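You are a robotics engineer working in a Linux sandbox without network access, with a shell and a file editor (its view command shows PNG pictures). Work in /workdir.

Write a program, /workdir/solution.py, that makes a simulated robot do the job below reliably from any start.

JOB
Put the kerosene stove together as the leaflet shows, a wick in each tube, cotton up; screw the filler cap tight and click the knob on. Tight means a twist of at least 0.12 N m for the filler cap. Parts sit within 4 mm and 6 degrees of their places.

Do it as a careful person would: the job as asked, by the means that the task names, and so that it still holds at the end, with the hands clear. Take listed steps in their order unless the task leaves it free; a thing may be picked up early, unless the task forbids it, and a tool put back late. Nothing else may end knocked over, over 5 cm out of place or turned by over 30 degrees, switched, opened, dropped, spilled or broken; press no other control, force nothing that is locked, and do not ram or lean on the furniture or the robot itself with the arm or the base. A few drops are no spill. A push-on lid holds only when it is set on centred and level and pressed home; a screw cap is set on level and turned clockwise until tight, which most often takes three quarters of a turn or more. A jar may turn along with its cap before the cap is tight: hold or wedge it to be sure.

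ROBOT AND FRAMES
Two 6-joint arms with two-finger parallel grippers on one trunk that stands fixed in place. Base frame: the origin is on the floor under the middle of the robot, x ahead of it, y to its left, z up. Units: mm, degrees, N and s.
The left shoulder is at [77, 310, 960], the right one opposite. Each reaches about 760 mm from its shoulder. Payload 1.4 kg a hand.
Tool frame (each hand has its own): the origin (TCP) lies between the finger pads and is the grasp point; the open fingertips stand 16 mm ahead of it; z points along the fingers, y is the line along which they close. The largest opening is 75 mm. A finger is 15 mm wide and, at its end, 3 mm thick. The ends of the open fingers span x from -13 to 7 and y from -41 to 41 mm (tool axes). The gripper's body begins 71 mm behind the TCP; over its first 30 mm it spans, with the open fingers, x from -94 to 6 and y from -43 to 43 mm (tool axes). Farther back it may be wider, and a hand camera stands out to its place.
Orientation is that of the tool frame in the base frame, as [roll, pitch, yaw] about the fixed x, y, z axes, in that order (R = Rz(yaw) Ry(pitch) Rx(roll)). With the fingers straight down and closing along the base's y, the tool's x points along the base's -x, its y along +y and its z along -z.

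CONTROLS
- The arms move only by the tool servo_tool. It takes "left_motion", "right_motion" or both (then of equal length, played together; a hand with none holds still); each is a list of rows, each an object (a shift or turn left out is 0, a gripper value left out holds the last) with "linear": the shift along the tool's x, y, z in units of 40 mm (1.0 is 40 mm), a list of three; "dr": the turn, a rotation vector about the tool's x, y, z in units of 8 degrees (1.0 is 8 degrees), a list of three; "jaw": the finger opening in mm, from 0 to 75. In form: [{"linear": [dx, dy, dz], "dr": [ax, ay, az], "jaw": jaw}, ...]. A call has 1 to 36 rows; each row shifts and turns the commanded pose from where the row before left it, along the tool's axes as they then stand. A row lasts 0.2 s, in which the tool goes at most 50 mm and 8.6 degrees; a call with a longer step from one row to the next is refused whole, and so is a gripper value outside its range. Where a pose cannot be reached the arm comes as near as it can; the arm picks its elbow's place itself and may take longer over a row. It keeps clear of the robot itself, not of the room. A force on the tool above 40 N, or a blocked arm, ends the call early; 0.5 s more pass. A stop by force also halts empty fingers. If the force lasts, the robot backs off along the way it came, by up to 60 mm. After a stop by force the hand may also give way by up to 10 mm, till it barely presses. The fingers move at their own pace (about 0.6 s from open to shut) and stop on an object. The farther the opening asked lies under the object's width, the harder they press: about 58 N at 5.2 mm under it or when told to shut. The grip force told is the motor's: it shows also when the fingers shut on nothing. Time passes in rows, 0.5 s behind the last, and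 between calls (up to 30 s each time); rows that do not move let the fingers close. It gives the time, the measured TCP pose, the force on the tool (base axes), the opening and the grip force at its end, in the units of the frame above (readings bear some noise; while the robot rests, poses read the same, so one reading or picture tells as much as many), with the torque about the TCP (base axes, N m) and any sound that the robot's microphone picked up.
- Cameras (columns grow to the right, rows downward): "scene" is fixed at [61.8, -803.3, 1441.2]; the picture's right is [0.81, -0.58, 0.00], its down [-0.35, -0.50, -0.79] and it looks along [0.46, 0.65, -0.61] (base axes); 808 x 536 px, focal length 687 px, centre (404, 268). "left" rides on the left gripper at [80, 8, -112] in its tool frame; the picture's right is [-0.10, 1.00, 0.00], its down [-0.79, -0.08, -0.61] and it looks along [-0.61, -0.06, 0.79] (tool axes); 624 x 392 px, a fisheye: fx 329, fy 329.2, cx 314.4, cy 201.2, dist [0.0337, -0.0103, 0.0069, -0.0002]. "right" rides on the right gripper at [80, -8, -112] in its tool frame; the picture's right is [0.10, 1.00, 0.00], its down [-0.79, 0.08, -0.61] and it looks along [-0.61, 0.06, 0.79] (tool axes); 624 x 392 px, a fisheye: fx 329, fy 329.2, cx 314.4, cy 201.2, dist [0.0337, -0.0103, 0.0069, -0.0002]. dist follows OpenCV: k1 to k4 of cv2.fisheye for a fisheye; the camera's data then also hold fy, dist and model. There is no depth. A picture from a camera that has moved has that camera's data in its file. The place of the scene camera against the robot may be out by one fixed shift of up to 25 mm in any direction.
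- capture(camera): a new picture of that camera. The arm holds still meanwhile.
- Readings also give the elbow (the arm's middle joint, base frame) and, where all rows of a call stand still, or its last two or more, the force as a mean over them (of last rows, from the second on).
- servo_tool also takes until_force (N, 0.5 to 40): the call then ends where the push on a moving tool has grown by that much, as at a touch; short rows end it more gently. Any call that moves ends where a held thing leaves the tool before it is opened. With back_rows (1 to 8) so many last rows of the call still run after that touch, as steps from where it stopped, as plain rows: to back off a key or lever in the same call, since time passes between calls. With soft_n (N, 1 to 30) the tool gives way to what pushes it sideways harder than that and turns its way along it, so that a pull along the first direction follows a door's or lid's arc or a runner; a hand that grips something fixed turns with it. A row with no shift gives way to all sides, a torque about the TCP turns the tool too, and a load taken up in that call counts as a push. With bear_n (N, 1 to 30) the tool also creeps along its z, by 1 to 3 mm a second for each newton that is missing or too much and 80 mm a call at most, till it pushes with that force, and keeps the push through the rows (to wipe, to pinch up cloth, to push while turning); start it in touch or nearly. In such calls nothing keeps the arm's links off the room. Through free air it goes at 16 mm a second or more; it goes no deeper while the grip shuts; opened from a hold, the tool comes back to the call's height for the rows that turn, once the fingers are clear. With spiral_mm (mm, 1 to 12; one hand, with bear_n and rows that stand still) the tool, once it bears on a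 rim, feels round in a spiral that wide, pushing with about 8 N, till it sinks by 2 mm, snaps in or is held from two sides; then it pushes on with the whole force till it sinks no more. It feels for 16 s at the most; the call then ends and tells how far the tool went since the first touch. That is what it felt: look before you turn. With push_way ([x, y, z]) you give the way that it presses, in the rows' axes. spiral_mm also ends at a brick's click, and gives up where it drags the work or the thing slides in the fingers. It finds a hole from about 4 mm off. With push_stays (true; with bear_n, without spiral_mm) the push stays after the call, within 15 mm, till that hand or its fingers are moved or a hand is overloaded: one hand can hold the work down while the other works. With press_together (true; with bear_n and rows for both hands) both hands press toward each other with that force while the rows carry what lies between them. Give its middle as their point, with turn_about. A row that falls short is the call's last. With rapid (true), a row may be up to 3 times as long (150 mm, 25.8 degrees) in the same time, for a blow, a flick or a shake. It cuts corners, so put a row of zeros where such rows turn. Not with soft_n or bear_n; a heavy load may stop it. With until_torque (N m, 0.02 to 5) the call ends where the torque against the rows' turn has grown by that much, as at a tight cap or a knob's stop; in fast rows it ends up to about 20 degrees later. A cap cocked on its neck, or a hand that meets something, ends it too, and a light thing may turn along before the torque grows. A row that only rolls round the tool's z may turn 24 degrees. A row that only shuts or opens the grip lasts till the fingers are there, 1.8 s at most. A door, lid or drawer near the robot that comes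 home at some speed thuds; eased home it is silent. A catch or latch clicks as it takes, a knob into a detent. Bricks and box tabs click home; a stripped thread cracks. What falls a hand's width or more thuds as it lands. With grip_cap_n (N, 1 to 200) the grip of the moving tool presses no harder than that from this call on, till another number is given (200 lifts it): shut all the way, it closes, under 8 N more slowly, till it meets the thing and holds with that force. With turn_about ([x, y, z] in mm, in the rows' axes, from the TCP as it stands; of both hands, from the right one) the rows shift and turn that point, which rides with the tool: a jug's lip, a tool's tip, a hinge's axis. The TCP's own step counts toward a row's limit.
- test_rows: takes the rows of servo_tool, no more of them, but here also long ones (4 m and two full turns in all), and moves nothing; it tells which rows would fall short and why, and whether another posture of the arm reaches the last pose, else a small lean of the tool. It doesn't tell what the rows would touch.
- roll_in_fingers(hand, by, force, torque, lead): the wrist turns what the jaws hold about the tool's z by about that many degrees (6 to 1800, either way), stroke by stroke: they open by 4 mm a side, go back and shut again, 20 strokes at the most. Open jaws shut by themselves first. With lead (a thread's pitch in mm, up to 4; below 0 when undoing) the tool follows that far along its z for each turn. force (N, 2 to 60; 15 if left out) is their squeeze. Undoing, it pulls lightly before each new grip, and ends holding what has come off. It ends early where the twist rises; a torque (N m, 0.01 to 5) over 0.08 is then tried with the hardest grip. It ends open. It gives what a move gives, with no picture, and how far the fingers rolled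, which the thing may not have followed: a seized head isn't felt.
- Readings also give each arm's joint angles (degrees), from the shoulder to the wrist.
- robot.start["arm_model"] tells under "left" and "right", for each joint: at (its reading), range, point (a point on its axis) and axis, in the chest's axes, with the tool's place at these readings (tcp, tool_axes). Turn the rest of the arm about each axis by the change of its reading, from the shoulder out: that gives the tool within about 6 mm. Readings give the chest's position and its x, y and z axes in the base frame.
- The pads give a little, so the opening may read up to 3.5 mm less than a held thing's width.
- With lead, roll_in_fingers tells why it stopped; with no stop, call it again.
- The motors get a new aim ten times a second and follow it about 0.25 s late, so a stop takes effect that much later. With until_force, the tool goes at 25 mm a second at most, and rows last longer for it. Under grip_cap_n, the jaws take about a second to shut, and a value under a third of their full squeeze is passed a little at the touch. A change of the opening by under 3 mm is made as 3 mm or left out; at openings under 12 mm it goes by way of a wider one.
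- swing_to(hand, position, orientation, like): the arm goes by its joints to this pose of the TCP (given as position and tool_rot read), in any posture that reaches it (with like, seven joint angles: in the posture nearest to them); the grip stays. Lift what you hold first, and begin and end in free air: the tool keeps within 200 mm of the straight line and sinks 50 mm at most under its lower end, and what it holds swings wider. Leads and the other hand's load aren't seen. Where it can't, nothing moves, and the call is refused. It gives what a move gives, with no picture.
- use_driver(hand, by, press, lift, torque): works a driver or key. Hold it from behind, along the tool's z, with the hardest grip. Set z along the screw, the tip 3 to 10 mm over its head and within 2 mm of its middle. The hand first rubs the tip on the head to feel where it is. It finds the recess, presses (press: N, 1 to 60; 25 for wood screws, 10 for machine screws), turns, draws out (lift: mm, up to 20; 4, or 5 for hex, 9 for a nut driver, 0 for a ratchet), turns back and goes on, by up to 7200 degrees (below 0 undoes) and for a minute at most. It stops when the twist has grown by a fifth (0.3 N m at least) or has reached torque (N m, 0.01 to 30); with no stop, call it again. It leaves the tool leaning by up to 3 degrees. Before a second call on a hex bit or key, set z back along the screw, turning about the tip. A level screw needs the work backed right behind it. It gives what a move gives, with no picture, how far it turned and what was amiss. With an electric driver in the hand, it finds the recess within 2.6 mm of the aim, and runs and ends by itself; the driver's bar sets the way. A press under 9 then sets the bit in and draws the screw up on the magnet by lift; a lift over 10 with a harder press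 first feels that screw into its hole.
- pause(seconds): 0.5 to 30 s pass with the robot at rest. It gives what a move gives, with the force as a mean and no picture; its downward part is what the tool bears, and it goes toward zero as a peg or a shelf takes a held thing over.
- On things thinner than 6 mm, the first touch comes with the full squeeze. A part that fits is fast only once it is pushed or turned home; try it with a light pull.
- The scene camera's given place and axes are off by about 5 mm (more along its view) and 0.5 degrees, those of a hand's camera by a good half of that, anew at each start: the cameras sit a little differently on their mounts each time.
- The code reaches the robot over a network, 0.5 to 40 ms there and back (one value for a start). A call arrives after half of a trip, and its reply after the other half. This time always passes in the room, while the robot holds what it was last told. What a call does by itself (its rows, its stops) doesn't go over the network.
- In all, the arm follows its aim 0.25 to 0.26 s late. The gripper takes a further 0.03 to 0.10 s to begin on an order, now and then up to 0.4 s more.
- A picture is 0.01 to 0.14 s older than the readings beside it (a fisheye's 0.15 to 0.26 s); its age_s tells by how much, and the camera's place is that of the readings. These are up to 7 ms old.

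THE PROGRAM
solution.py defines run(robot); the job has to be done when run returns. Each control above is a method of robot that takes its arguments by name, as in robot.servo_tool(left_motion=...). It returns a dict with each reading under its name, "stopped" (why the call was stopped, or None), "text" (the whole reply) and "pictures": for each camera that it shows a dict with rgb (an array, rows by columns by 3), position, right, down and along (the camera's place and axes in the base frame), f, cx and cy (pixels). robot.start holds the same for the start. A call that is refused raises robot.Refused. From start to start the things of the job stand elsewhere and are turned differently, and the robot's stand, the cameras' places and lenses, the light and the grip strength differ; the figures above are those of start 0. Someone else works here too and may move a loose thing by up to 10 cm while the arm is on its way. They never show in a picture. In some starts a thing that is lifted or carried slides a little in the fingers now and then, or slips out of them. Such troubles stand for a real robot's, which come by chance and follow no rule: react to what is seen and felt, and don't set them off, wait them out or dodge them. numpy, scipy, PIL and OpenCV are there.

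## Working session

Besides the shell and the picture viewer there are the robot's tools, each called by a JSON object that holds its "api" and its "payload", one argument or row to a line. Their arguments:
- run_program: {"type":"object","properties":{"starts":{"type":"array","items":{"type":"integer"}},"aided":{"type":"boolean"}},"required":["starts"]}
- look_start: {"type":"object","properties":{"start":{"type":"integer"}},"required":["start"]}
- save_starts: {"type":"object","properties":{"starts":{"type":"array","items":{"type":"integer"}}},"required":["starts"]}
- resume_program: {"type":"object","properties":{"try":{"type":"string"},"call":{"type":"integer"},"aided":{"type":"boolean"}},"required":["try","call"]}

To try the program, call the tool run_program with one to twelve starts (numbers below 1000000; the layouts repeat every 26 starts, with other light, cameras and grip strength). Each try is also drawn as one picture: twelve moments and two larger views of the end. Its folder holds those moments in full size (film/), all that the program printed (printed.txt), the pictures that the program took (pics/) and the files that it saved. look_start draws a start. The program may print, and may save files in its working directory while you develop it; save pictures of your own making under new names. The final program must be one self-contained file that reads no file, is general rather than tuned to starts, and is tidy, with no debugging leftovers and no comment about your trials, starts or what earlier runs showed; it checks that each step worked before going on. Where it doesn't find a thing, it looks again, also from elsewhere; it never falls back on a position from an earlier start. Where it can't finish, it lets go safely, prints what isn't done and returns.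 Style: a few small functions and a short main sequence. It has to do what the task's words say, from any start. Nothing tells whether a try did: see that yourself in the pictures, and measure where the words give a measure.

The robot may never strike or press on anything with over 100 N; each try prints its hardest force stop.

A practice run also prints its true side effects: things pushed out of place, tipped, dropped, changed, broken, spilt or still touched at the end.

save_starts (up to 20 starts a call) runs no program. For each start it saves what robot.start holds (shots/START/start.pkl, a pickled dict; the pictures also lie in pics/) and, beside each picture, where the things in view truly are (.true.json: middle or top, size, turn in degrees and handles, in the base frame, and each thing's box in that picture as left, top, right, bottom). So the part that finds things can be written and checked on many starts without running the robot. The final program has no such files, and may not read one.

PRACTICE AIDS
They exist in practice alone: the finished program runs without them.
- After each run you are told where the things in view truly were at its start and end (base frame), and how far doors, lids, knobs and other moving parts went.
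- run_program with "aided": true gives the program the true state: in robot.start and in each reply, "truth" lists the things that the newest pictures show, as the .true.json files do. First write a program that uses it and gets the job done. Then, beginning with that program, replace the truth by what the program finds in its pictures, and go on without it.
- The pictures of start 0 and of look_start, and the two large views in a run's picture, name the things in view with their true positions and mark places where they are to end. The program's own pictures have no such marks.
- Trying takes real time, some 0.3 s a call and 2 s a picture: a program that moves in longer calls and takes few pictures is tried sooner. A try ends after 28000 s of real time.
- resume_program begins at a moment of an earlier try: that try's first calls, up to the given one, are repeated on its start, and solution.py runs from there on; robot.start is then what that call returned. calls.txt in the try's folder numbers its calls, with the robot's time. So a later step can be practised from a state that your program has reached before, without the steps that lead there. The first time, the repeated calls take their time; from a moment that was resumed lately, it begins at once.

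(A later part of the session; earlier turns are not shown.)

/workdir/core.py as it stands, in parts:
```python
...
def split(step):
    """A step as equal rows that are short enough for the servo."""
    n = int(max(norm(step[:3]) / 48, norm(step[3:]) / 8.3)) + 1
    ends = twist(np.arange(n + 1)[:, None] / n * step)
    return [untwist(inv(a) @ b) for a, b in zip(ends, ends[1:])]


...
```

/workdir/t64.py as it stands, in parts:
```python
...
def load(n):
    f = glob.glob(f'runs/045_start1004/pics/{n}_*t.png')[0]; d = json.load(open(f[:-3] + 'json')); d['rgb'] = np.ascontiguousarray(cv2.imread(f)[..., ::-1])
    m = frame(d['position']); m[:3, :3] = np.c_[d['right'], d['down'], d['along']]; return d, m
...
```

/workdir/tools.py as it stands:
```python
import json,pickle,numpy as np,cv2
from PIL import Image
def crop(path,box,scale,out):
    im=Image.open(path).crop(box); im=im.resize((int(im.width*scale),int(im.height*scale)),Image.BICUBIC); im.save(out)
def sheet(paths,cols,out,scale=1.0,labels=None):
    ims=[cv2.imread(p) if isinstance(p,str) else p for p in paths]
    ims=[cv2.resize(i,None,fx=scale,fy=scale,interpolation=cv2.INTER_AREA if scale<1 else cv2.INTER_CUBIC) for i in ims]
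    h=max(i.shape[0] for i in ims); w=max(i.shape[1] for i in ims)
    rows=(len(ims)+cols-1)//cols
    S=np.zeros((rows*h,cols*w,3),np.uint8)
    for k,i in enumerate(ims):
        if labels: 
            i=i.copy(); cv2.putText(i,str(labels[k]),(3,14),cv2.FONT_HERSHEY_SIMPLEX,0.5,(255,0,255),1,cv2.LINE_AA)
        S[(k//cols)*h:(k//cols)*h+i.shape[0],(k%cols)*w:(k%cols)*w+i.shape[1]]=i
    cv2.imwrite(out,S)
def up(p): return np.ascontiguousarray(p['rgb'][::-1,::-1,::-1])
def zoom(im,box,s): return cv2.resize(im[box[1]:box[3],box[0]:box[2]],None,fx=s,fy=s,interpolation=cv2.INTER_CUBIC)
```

{"api": "run_program", "payload": {
  "starts": [1016,1017,1018,1019,1020,1021,1022,1023],
  "aided": false
}}

```text
start 1016: the program ran to its end; ended at 1969 s after 741 calls; force stops 0; side effects: none; picture: runs/048_start1016/film.png
truly, at the start (base frame, mm): stove wick middle [375.0, 305.0, 778.0], turned -90.0 degrees; stove wick middle [375.0, 267.0, 778.0], turned -90.0 degrees; stove wick middle [375.0, 229.0, 778.0], turned -90.0 degrees; stove wick middle [375.0, 191.0, 778.0], turned -90.0 degrees; stove wick middle [375.0, 153.0, 778.0], turned -90.0 degrees; stove wick middle [375.0, 115.0, 778.0], turned -90.0 degrees; stove wick middle [375.0, 77.0, 778.0], turned -90.0 degrees; stove wick middle [375.0, 39.0, 778.0], turned -90.0 degrees; inner burner sleeve middle [422.0, -442.0, 796.0], turned 32.0 degrees; outer burner sleeve middle [405.0, -315.0, 800.0], turned -90.0 degrees; heat shield middle [648.0, -264.0, 808.0], turned -26.0 degrees; flame spreader middle [355.0, -199.0, 766.0], turned 56.0 degrees; pan support middle [530.0, 242.0, 765.0], turned -166.0 degrees; filler cap middle [327.0, 177.0, 761.0], turned 69.0 degrees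; lever knob middle [363.0, -43.0, 763.0], turned 88.0 degrees; cream work board middle [490.0, -30.0, 753.0], turned -90.0 degrees
truly, at the end (base frame, mm): stove wick middle [520.0, -67.0, 853.0], turned 167.0 degrees; stove wick middle [572.0, -14.0, 853.0], turned -150.0 degrees; inner burner sleeve middle [537.0, -30.0, 871.0], turned 115.0 degrees; outer burner sleeve middle [533.0, -30.0, 875.0], turned 0.0 degrees; heat shield middle [535.0, -30.0, 883.0], turned 2.0 degrees; flame spreader middle [536.0, -29.0, 921.0], turned 42.0 degrees; pan support middle [535.0, -30.0, 960.0], turned 150.0 degrees; filler cap middle [445.0, -1.0, 845.0], turned 39.0 degrees; lever knob middle [426.0, -85.0, 832.0], turned -91.0 degrees
the right arm was stopped: stopped in row 6 (right hand): the held thing left the tool; the commanded pose is now the measured one; trying again

start 1017: the program ran to its end; ended at 2303 s after 871 calls; force stops 0; side effects: none; picture: runs/048_start1017/film.png
truly, at the start (base frame, mm): stove wick middle [375.0, 305.0, 778.0], turned -90.0 degrees; stove wick middle [375.0, 267.0, 778.0], turned -90.0 degrees; stove wick middle [375.0, 229.0, 778.0], turned -90.0 degrees; stove wick middle [375.0, 191.0, 778.0], turned -90.0 degrees; stove wick middle [375.0, 153.0, 778.0], turned -90.0 degrees; stove wick middle [375.0, 115.0, 778.0], turned -90.0 degrees; stove wick middle [375.0, 77.0, 778.0], turned -90.0 degrees; stove wick middle [375.0, 39.0, 778.0], turned -90.0 degrees; inner burner sleeve middle [539.0, -438.0, 796.0], turned -87.0 degrees; outer burner sleeve middle [397.0, -347.0, 800.0], turned 85.0 degrees; heat shield middle [672.0, -257.0, 807.0], turned -150.0 degrees; flame spreader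 middle [440.0, -197.0, 766.0], turned -81.0 degrees; pan support middle [567.0, 278.0, 765.0], turned 13.0 degrees; filler cap middle [331.0, -34.0, 761.0], turned -13.0 degrees; lever knob middle [293.0, -221.0, 754.0], turned -180.0 degrees; cream work board middle [490.0, -30.0, 753.0], turned -90.0 degrees
truly, at the end (base frame, mm): stove wick middle [572.0, -15.0, 853.0], turned -140.0 degrees; inner burner sleeve middle [534.0, -30.0, 871.0], turned -47.0 degrees; outer burner sleeve middle [535.0, -29.0, 875.0], turned 143.0 degrees; heat shield middle [535.0, -28.0, 883.0], turned -113.0 degrees; flame spreader middle [534.0, -31.0, 921.0], turned -82.0 degrees; pan support middle [535.0, -30.0, 960.0], turned 30.0 degrees; filler cap middle [446.0, -1.0, 845.0], turned -4.0 degrees; lever knob middle [426.0, -85.0, 832.0], turned 133.0 degrees
the outer sleeve is not where it was; trying again

start 1018: the program ran to its end; ended at 2015 s after 740 calls; force stops 0; side effects: none; picture: runs/048_start1018/film.png
truly, at the start (base frame, mm): stove wick middle [325.0, 155.0, 778.0], turned -90.0 degrees; stove wick middle [325.0, 117.0, 778.0], turned -90.0 degrees; stove wick middle [325.0, 79.0, 778.0], turned -90.0 degrees; stove wick middle [325.0, 41.0, 778.0], turned -90.0 degrees; stove wick middle [325.0, 3.0, 778.0], turned -90.0 degrees; stove wick middle [325.0, -35.0, 778.0], turned -90.0 degrees; stove wick middle [325.0, -73.0, 778.0], turned -90.0 degrees; stove wick middle [325.0, -111.0, 778.0], turned -90.0 degrees; inner burner sleeve middle [557.0, -532.0, 796.0], turned -142.0 degrees; outer burner sleeve middle [343.0, -435.0, 800.0], turned -147.0 degrees; heat shield middle [593.0, -382.0, 808.0],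 turned -94.0 degrees; flame spreader middle [386.0, -594.0, 766.0], turned -52.0 degrees; pan support middle [503.0, 73.0, 765.0], turned -90.0 degrees; filler cap middle [288.0, -133.0, 761.0], turned -118.0 degrees; lever knob middle [286.0, -297.0, 763.0], turned -40.0 degrees; cream work board middle [440.0, -180.0, 753.0], turned -90.0 degrees
truly, at the end (base frame, mm): inner burner sleeve middle [484.0, -179.0, 871.0], turned -113.0 degrees; outer burner sleeve middle [486.0, -178.0, 875.0], turned -76.0 degrees; heat shield middle [485.0, -180.0, 883.0], turned -53.0 degrees; flame spreader middle [483.0, -180.0, 921.0], turned 7.0 degrees; pan support middle [485.0, -181.0, 960.0], turned -90.0 degrees; filler cap middle [396.0, -150.0, 845.0], turned -168.0 degrees; lever knob middle [376.0, -235.0, 832.0], turned 119.0 degrees; chai holder middle [380.0, 640.0, 749.0], turned -90.0 degrees; enamel tumbler middle [545.0, 535.0, 778.0], turned -90.0 degrees

start 1019: the program ran to its end; ended at 1898 s after 716 calls; force stops 0; side effects: none; picture: runs/048_start1019/film.png
truly, at the start (base frame, mm): stove wick middle [375.0, 255.0, 778.0], turned -90.0 degrees; stove wick middle [375.0, 217.0, 778.0], turned -90.0 degrees; stove wick middle [375.0, 179.0, 778.0], turned -90.0 degrees; stove wick middle [375.0, 141.0, 778.0], turned -90.0 degrees; stove wick middle [375.0, 103.0, 778.0], turned -90.0 degrees; stove wick middle [375.0, 65.0, 778.0], turned -90.0 degrees; stove wick middle [375.0, 27.0, 778.0], turned -90.0 degrees; stove wick middle [375.0, -11.0, 778.0], turned -90.0 degrees; inner burner sleeve middle [653.0, -245.0, 796.0], turned 84.0 degrees; outer burner sleeve middle [340.0, -362.0, 800.0], turned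 86.0 degrees; heat shield middle [624.0, -414.0, 808.0], turned 179.0 degrees; flame spreader middle [479.0, -263.0, 766.0], turned -46.0 degrees; pan support middle [537.0, 259.0, 765.0], turned -173.0 degrees; filler cap middle [331.0, -228.0, 761.0], turned 127.0 degrees; lever knob middle [418.0, 91.0, 763.0], turned 80.0 degrees; stove tank middle [533.0, -80.0, 855.0], turned -90.0 degrees
truly, at the end (base frame, mm): stove wick middle [520.0, -43.0, 853.0], turned -114.0 degrees; stove wick middle [572.0, -95.0, 853.0], turned -151.0 degrees; stove wick middle [573.0, -64.0, 853.0], turned -161.0 degrees; inner burner sleeve middle [534.0, -80.0, 871.0], turned 104.0 degrees; outer burner sleeve middle [534.0, -79.0, 875.0], turned -175.0 degrees; heat shield middle [536.0, -79.0, 883.0], turned -131.0 degrees; flame spreader middle [534.0, -81.0, 921.0], turned -17.0 degrees; pan support middle [535.0, -79.0, 960.0], turned 150.0 degrees; filler cap middle [446.0, -50.0, 845.0], turned 96.0 degrees; lever knob middle [426.0, -134.0, 832.0], turned -102.0 degrees

start 1020: the program ran to its end; ended at 2145 s after 800 calls; force stops 0; side effects: none; picture: runs/048_start1020/film.png
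truly, at the start (base frame, mm): stove wick middle [275.0, 305.0, 778.0], turned -90.0 degrees; stove wick middle [275.0, 267.0, 778.0], turned -90.0 degrees; stove wick middle [275.0, 229.0, 778.0], turned -90.0 degrees; stove wick middle [275.0, 191.0, 778.0], turned -90.0 degrees; stove wick middle [275.0, 153.0, 778.0], turned -90.0 degrees; stove wick middle [275.0, 115.0, 778.0], turned -90.0 degrees; stove wick middle [275.0, 77.0, 778.0], turned -90.0 degrees; stove wick middle [275.0, 39.0, 778.0], turned -90.0 degrees; inner burner sleeve middle [498.0, -418.0, 796.0], turned 84.0 degrees; outer burner sleeve middle [356.0, -341.0, 800.0], turned 176.0 degrees; heat shield middle [506.0, -230.0, 808.0], turned 178.0 degrees; flame spreader middle [243.0, -178.0, 766.0], turned 43.0 degrees; pan support middle [457.0, 293.0, 765.0], turned 85.0 degrees; filler cap middle [229.0, 76.0, 761.0], turned 121.0 degrees; lever knob middle [245.0, -47.0, 763.0], turned -85.0 degrees; stove tank middle [433.0, -30.0, 855.0], turned -90.0 degrees
truly, at the end (base frame, mm): stove wick middle [419.0, -66.0, 853.0], turned -40.0 degrees; stove wick middle [450.0, 8.0, 853.0], turned -130.0 degrees; stove wick middle [472.0, -14.0, 853.0], turned -171.0 degrees; inner burner sleeve middle [436.0, -30.0, 871.0], turned 145.0 degrees; outer burner sleeve middle [434.0, -29.0, 875.0], turned -94.0 degrees; heat shield middle [435.0, -29.0, 883.0], turned -142.0 degrees; flame spreader middle [436.0, -29.0, 921.0], turned 82.0 degrees; pan support middle [434.0, -29.0, 960.0], turned 30.0 degrees; filler cap middle [346.0, 1.0, 845.0], turned 12.0 degrees; lever knob middle [326.0, -83.0, 832.0], turned -138.0 degrees

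start 1021: the program ran to its end; ended at 2134 s after 815 calls; force stops 0; side effects: none; picture: runs/048_start1021/film.png
truly, at the start (base frame, mm): stove wick middle [375.0, 305.0, 778.0], turned -90.0 degrees; stove wick middle [375.0, 267.0, 778.0], turned -90.0 degrees; stove wick middle [375.0, 229.0, 778.0], turned -90.0 degrees; stove wick middle [375.0, 191.0, 778.0], turned -90.0 degrees; stove wick middle [375.0, 153.0, 778.0], turned -90.0 degrees; stove wick middle [375.0, 115.0, 778.0], turned -90.0 degrees; stove wick middle [375.0, 77.0, 778.0], turned -90.0 degrees; stove wick middle [375.0, 39.0, 778.0], turned -90.0 degrees; inner burner sleeve middle [333.0, -208.0, 796.0], turned -162.0 degrees; outer burner sleeve middle [547.0, -424.0, 800.0], turned 66.0 degrees; heat shield middle [565.0, -250.0, 808.0], turned -90.0 degrees; flame spreader middle [420.0, -195.0, 766.0], turned -90.0 degrees; pan support middle [522.0, 309.0, 765.0], turned -102.0 degrees; filler cap middle [304.0, 181.0, 749.0], turned -32.0 degrees; lever knob middle [390.0, -389.0, 763.0], turned -23.0 degrees; cream work board middle [490.0, -30.0, 753.0], turned -90.0 degrees
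truly, at the end (base frame, mm): stove wick middle [571.0, -14.0, 853.0], turned -141.0 degrees; inner burner sleeve middle [533.0, -28.0, 871.0], turned 168.0 degrees; outer burner sleeve middle [534.0, -28.0, 875.0], turned 118.0 degrees; heat shield middle [533.0, -29.0, 883.0], turned -42.0 degrees; flame spreader middle [533.0, -29.0, 921.0], turned -92.0 degrees; pan support middle [535.0, -30.0, 960.0], turned -91.0 degrees; filler cap middle [445.0, 1.0, 845.0], turned -32.0 degrees; lever knob middle [425.0, -83.0, 832.0], turned 141.0 degrees

start 1022: the program ran to its end; ended at 2576 s after 955 calls; force stops 0; side effects: none; picture: runs/048_start1022/film.png
truly, at the start (base frame, mm): stove wick middle [325.0, 305.0, 778.0], turned -90.0 degrees; stove wick middle [325.0, 267.0, 778.0], turned -90.0 degrees; stove wick middle [325.0, 229.0, 778.0], turned -90.0 degrees; stove wick middle [325.0, 191.0, 778.0], turned -90.0 degrees; stove wick middle [325.0, 153.0, 778.0], turned -90.0 degrees; stove wick middle [325.0, 115.0, 778.0], turned -90.0 degrees; stove wick middle [325.0, 77.0, 778.0], turned -90.0 degrees; stove wick middle [325.0, 39.0, 778.0], turned -90.0 degrees; inner burner sleeve middle [385.0, -442.0, 796.0], turned 26.0 degrees; outer burner sleeve middle [335.0, -311.0, 800.0], turned 28.0 degrees; heat shield middle [593.0, -283.0, 808.0], turned -169.0 degrees; flame spreader middle [274.0, -177.0, 766.0], turned 61.0 degrees; pan support middle [507.0, 285.0, 765.0], turned 155.0 degrees; filler cap middle [280.0, 113.0, 761.0], turned 163.0 degrees; lever knob middle [323.0, 2.0, 763.0], turned -49.0 degrees; cream work board middle [440.0, -30.0, 753.0], turned -90.0 degrees
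truly, at the end (base frame, mm): stove wick middle [469.0, -66.0, 853.0], turned -80.0 degrees; stove wick middle [522.0, -14.0, 853.0], turned -151.0 degrees; inner burner sleeve middle [485.0, -28.0, 871.0], turned 85.0 degrees; outer burner sleeve middle [485.0, -29.0, 875.0], turned 116.0 degrees; heat shield middle [486.0, -28.0, 883.0], turned -141.0 degrees; flame spreader middle [486.0, -29.0, 921.0], turned 89.0 degrees; pan support middle [485.0, -29.0, 960.0], turned 149.0 degrees; filler cap middle [396.0, 1.0, 845.0], turned -158.0 degrees; lever knob middle [376.0, -83.0, 832.0], turned 161.0 degrees
the heat shield sits badly in the hand; trying again

start 1023: the program ran to its end; ended at 2366 s after 866 calls; force stops 0; side effects: none; picture: runs/048_start1023/film.png
truly, at the start (base frame, mm): stove wick middle [375.0, 205.0, 778.0], turned -90.0 degrees; stove wick middle [375.0, 167.0, 778.0], turned -90.0 degrees; stove wick middle [375.0, 129.0, 778.0], turned -90.0 degrees; stove wick middle [375.0, 91.0, 778.0], turned -90.0 degrees; stove wick middle [375.0, 53.0, 778.0], turned -90.0 degrees; stove wick middle [375.0, 15.0, 778.0], turned -90.0 degrees; stove wick middle [375.0, -23.0, 778.0], turned -90.0 degrees; stove wick middle [375.0, -61.0, 778.0], turned -90.0 degrees; inner burner sleeve middle [557.0, -616.0, 770.0], turned -175.0 degrees; outer burner sleeve middle [397.0, -483.0, 800.0], turned 162.0 degrees; heat shield middle [573.0, -367.0, 808.0], turned 25.0 degrees; flame spreader middle [420.0, -295.0, 766.0], turned -90.0 degrees; pan support middle [553.0, 164.0, 765.0], turned -117.0 degrees; filler cap middle [325.0, -105.0, 761.0], turned 123.0 degrees; lever knob middle [302.0, 64.0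, 751.0], turned -175.0 degrees; cream work board middle [490.0, -130.0, 753.0], turned -90.0 degrees
truly, at the end (base frame, mm): inner burner sleeve middle [536.0, -131.0, 871.0], turned -6.0 degrees; outer burner sleeve middle [536.0, -130.0, 875.0], turned -118.0 degrees; heat shield middle [535.0, -130.0, 883.0], turned 76.0 degrees; flame spreader middle [535.0, -132.0, 921.0], turned -70.0 degrees; pan support middle [534.0, -130.0, 960.0], turned -91.0 degrees; filler cap middle [446.0, -100.0, 845.0], turned 61.0 degrees; lever knob middle [426.0, -185.0, 832.0], turned 156.0 degrees
the wick 1 sits badly in the hand; trying again
```

```bash
cd /workdir && ls runs | tail -9 && ls runs/048_start1016 runs/048_start1016/film && cmp solution.py <(cat src_048/[a-z]_*.py) && echo same && for d in runs/048_*; do echo $d; cat $d/printed.txt; done
```

```text
047_start1015
048_start1016
048_start1017
048_start1018
048_start1019
048_start1020
048_start1021
048_start1022
048_start1023
runs/048_start1016:
calls.txt
film
film.png
pics
printed.txt
solution.py

runs/048_start1016/film:
00_0s.png
01_90s.png
02_180s.png
03_230s.png
04_333s.png
05_471s.png
06_664s.png
07_926s.png
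08_1282s.png
09_1499s.png
10_1764s.png
11_1969s.png
same
runs/048_start1016
the right arm was stopped: stopped in row 6 (right hand): the held thing left the tool; the commanded pose is now the measured one; trying again
runs/048_start1017
the outer sleeve is not where it was; trying again
runs/048_start1018
runs/048_start1019
runs/048_start1020
runs/048_start1021
runs/048_start1022
the heat shield sits badly in the hand; trying again
runs/048_start1023
the wick 1 sits badly in the hand; trying again
```

View /workdir/runs/048_start1016/film.png

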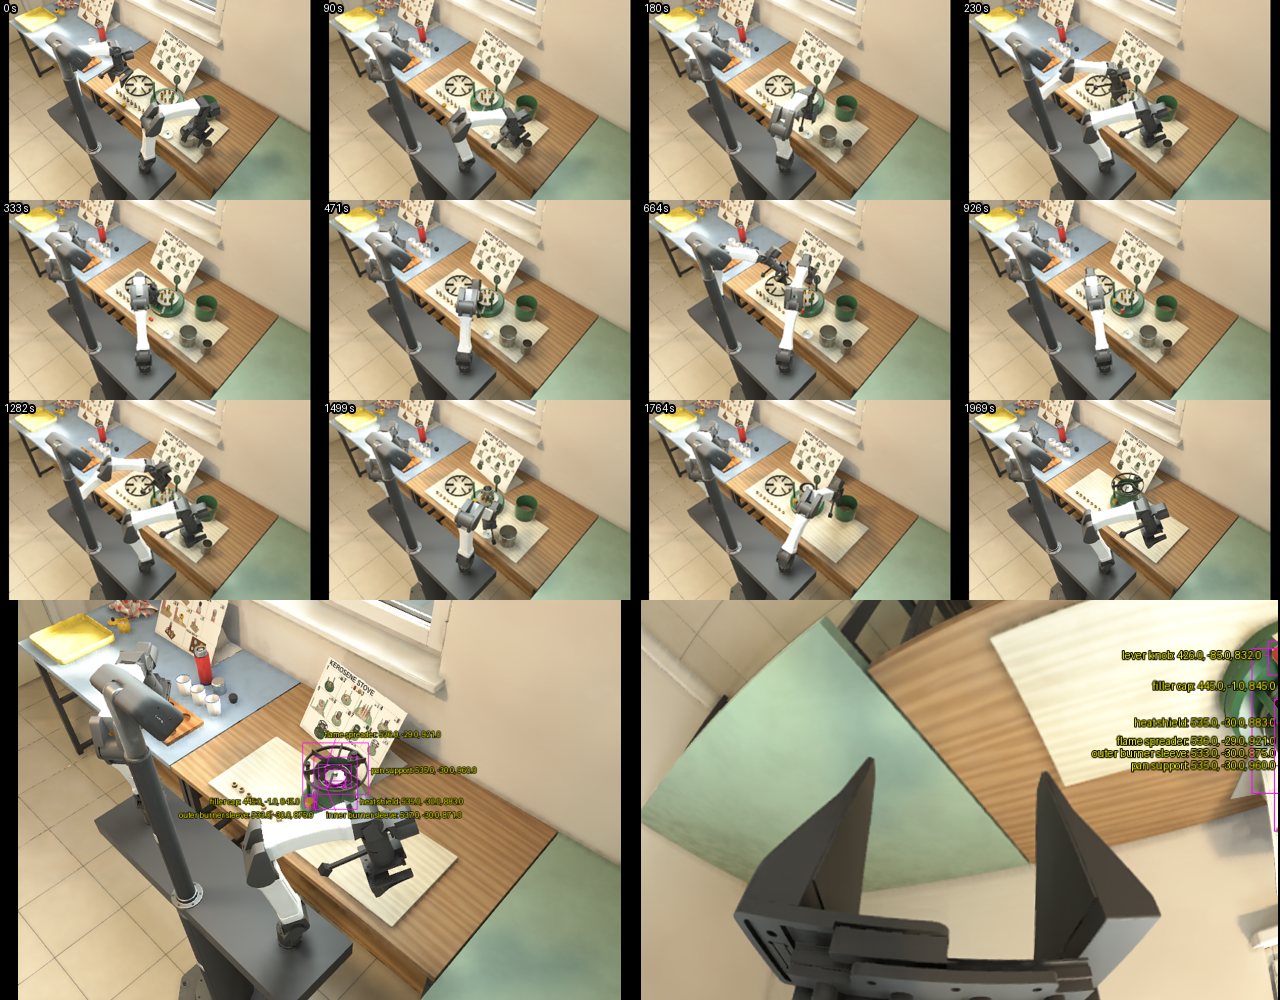

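```bash
cd /workdir && cat pw2.py; head -c 1500 runs/048_start1016/calls.txt; echo; ls runs/048_start1016/pics | head; ls runs/048_start1016/pics | wc -l; grep -n -i "click\|snap\|thud\|crack" runs/048_*/calls.txt | cut -c1-220 | head -40; cat t78.py
```

```text
"""pw2.py run:n run:n ...: sheet of raw hand pictures"""
import sys, glob, cv2
from tools import sheet
fs = []
for a in sys.argv[1:]:
    if ':' in a: run, a = a.split(':')
    fs.append(glob.glob(f'runs/{run}/pics/{int(a):03d}_*t.png')[0])
sheet([cv2.imread(f)[::-1, ::-1].copy() for f in fs], 4 if len(fs) > 9 else 3 if len(fs) > 4 else 2, 'v/a.png', .6 if len(fs) > 9 else .8, labels=[f.split('/')[1][-4:] + ' ' + f.split('/')[-1][:-4] for f in fs])
1 3.1 s servo_tool
2 3.1 s capture
3 11.8 s servo_tool
4 11.9 s capture
5 17.6 s capture
6 18.5 s capture
7 23.2 s servo_tool
8 25.4 s servo_tool
9 25.4 s capture
10 44.6 s servo_tool
11 44.6 s capture
12 64.1 s servo_tool
13 68.5 s servo_tool
14 68.6 s capture
15 89.8 s servo_tool
16 89.8 s capture
17 110.1 s servo_tool
18 110.1 s capture
19 117.8 s servo_tool
20 122.2 s servo_tool
21 122.2 s capture
22 131.0 s servo_tool
23 136.0 s servo_tool
24 136.0 s capture
25 147.1 s servo_tool
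26 152.6 s servo_tool
27 152.7 s capture
28 163.5 s servo_tool
29 166.7 s servo_tool
30 166.7 s capture
31 171.2 s servo_tool
32 171.3 s capture
33 179.8 s servo_tool
34 179.9 s capture
35 191.2 s servo_tool
36 195.7 s servo_tool
37 195.8 s capture
38 198.9 s servo_tool
39 198.9 s capture
40 201.7 s servo_tool
41 204.8 s servo_tool
42 208.0 s servo_tool
43 211.1 s servo_tool
44 214.3 s servo_tool
45 214.3 s capture
46 216.8 s servo_tool
47 218.8 s servo_tool
48 220.7 s servo_tool
49 220.7 s capture
50 229.5 s servo_tool
51 229.6 s capture
52 237.1 s servo_tool
53 237.2 s capture
54 238.2 s capture
55 241.5 s servo_tool
56 244.7 s servo_tool
57 247.8 s servo_tool
58 247.9 s capture
59 248.7 s capture
60 252.6 s servo_tool
61 252.6 s capture
62 253.6 s capture
63 256.8 s servo_tool
64 258.7 s servo_tool
65 260.5 s servo_tool
66 260.5 s capture
67 261.4 s capture
68 269.2 s servo_tool
69 280.2 s servo_tool
70 287.1 s servo_tool
71 287.1 s capture
72 290.2 s servo_tool
73 290.3 s capture
74 293.8 s 
000_left.json
000_left.png
000_right.json
000_right.png
000_scene.json
000_scene.png
002_right.json
002_right.png
005_left.json
005_left.png
558
"""t78.py run t0 t1: calls with picture file numbers in a time window"""
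import sys, glob
run = sys.argv[1]; n = 1; out = []
fs = sorted(glob.glob(f'runs/{run}/pics/*_*t.png'), key=lambda f: int(f.split('/')[-1].split('_')[0]))
last = 0
for l in open(f'runs/{run}/calls.txt'):
    p = l.split(); t = float(p[1])
    if 'capture' in l: n += 1; tag = fs[n].split('/')[-1][:-4]
    else: tag = 's'
    if float(sys.argv[2]) <= t <= float(sys.argv[3]): out.append(f'c{p[0]}@{t:.0f}:{tag}')
print(' '.join(out))
```

```bash
cd /workdir && cat t79.py; cat > t88.py <<'EOF'
"""t88.py run:Sx,Sy ...: the pictures just after the last wick is let go"""
import sys, glob, json, cv2, numpy as np
from tools import sheet
ims, labs = [], []
for a in sys.argv[1:]:
    run, S = a.split(':'); S = np.array([*map(float, S.split(',')), 752])
    fs = sorted(glob.glob(f'runs/{run}/pics/*_*t.json'), key=lambda f: int(f.split('/')[-1].split('_')[0]))
    tcp = []
    for f in fs:
        d = json.load(open(f)); s = 1 if 'left' in f else -1
        R = np.c_[d['right'], d['down'], d['along']]; M = np.c_[[-.1 * s, 1, 0], [-.79, -.08 * s, -.61], [-.61, -.06 * s, .79]]
        tcp.append(np.array(d['position']) - R @ M.T @ [80, 8 * s, -112] - S)
    tcp = np.array(tcp)
    cup = np.flatnonzero((abs(tcp[:, 0] + 160) < 22) & (abs(tcp[:, 1] - 335) < 22) & (tcp[:, 2] < 80))
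    k = cup[-1]
    while np.hypot(*tcp[k, :2]) > 70: k += 1
    while any(np.hypot(*tcp[j, :2]) < 70 for j in (k + 1, k + 2)): k += 1
    for j in (k - 1, k):
        im = cv2.imread(fs[j][:-4] + 'png'); d = json.load(open(fs[j]))
        v = np.c_[d['right'], d['down'], d['along']].T @ (S + [0, 0, 105] - d['position']); r = np.hypot(*v[:2]); th = np.arctan2(r, v[2])
        u = (np.array([314, 201]) + 329 * th * v[:2] / r).astype(int); h = int(329 * 85 / np.linalg.norm(v))
        im = cv2.copyMakeBorder(im, 200, 200, 200, 200, 0)[u[1] + 200 - h:u[1] + 200 + h, u[0] + 200 - h:u[0] + 200 + h]
        ims.append(cv2.resize(im[::-1, ::-1], (380, 380), interpolation=cv2.INTER_CUBIC)); labs.append(run[-4:] + ' ' + fs[j].split('/')[-1][:-5])
sheet(ims, 4, 'v/a.png', 1, labels=labs)
EOF
python3 t88.py 048_start1016:535,-30 048_start1017:535,-30 048_start1018:485,-180 048_start1019:535,-80 048_start1020:435,-30 048_start1021:535,-30 048_start1022:485,-30 048_start1023:535,-130
```

```text
import sys, json, glob, numpy as np, cv2
from core import *
np.set_printoptions(precision=1, suppress=True, linewidth=170)
class R_: 
    import pickle; start = pickle.load(open('shots/0/start.pkl', 'rb'))
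w = World(); w.stand.put(frame()); A = {s: Arm(R_, w, s) for s in ('left', 'right')}
def cam(run, n):
    f = glob.glob(f'runs/{run}/pics/{int(n):03d}_*t.png')[0]; d = json.load(open(f[:-3] + 'json'))
    m = frame(d['position']); m[:3, :3] = np.c_[d['right'], d['down'], d['along']]
    d['rgb'] = np.ascontiguousarray(cv2.imread(f)[..., ::-1]); return d, m, f.split('_')[-1][:-4]
if __name__ == '__main__':
    for n in sys.argv[2:]:
        d, m, side = cam(sys.argv[1], n); a = A[side]; T = m @ inv(a.camera.pose)
        print(n, side, 'tool', T[:3, 3], f'yaw {np.arctan2(-T[0,1],T[1,1])/RAD:.0f} lean {np.arctan2(-T[2,0],-T[2,2])/RAD:.0f}', 'joints', a.solve(T))
```

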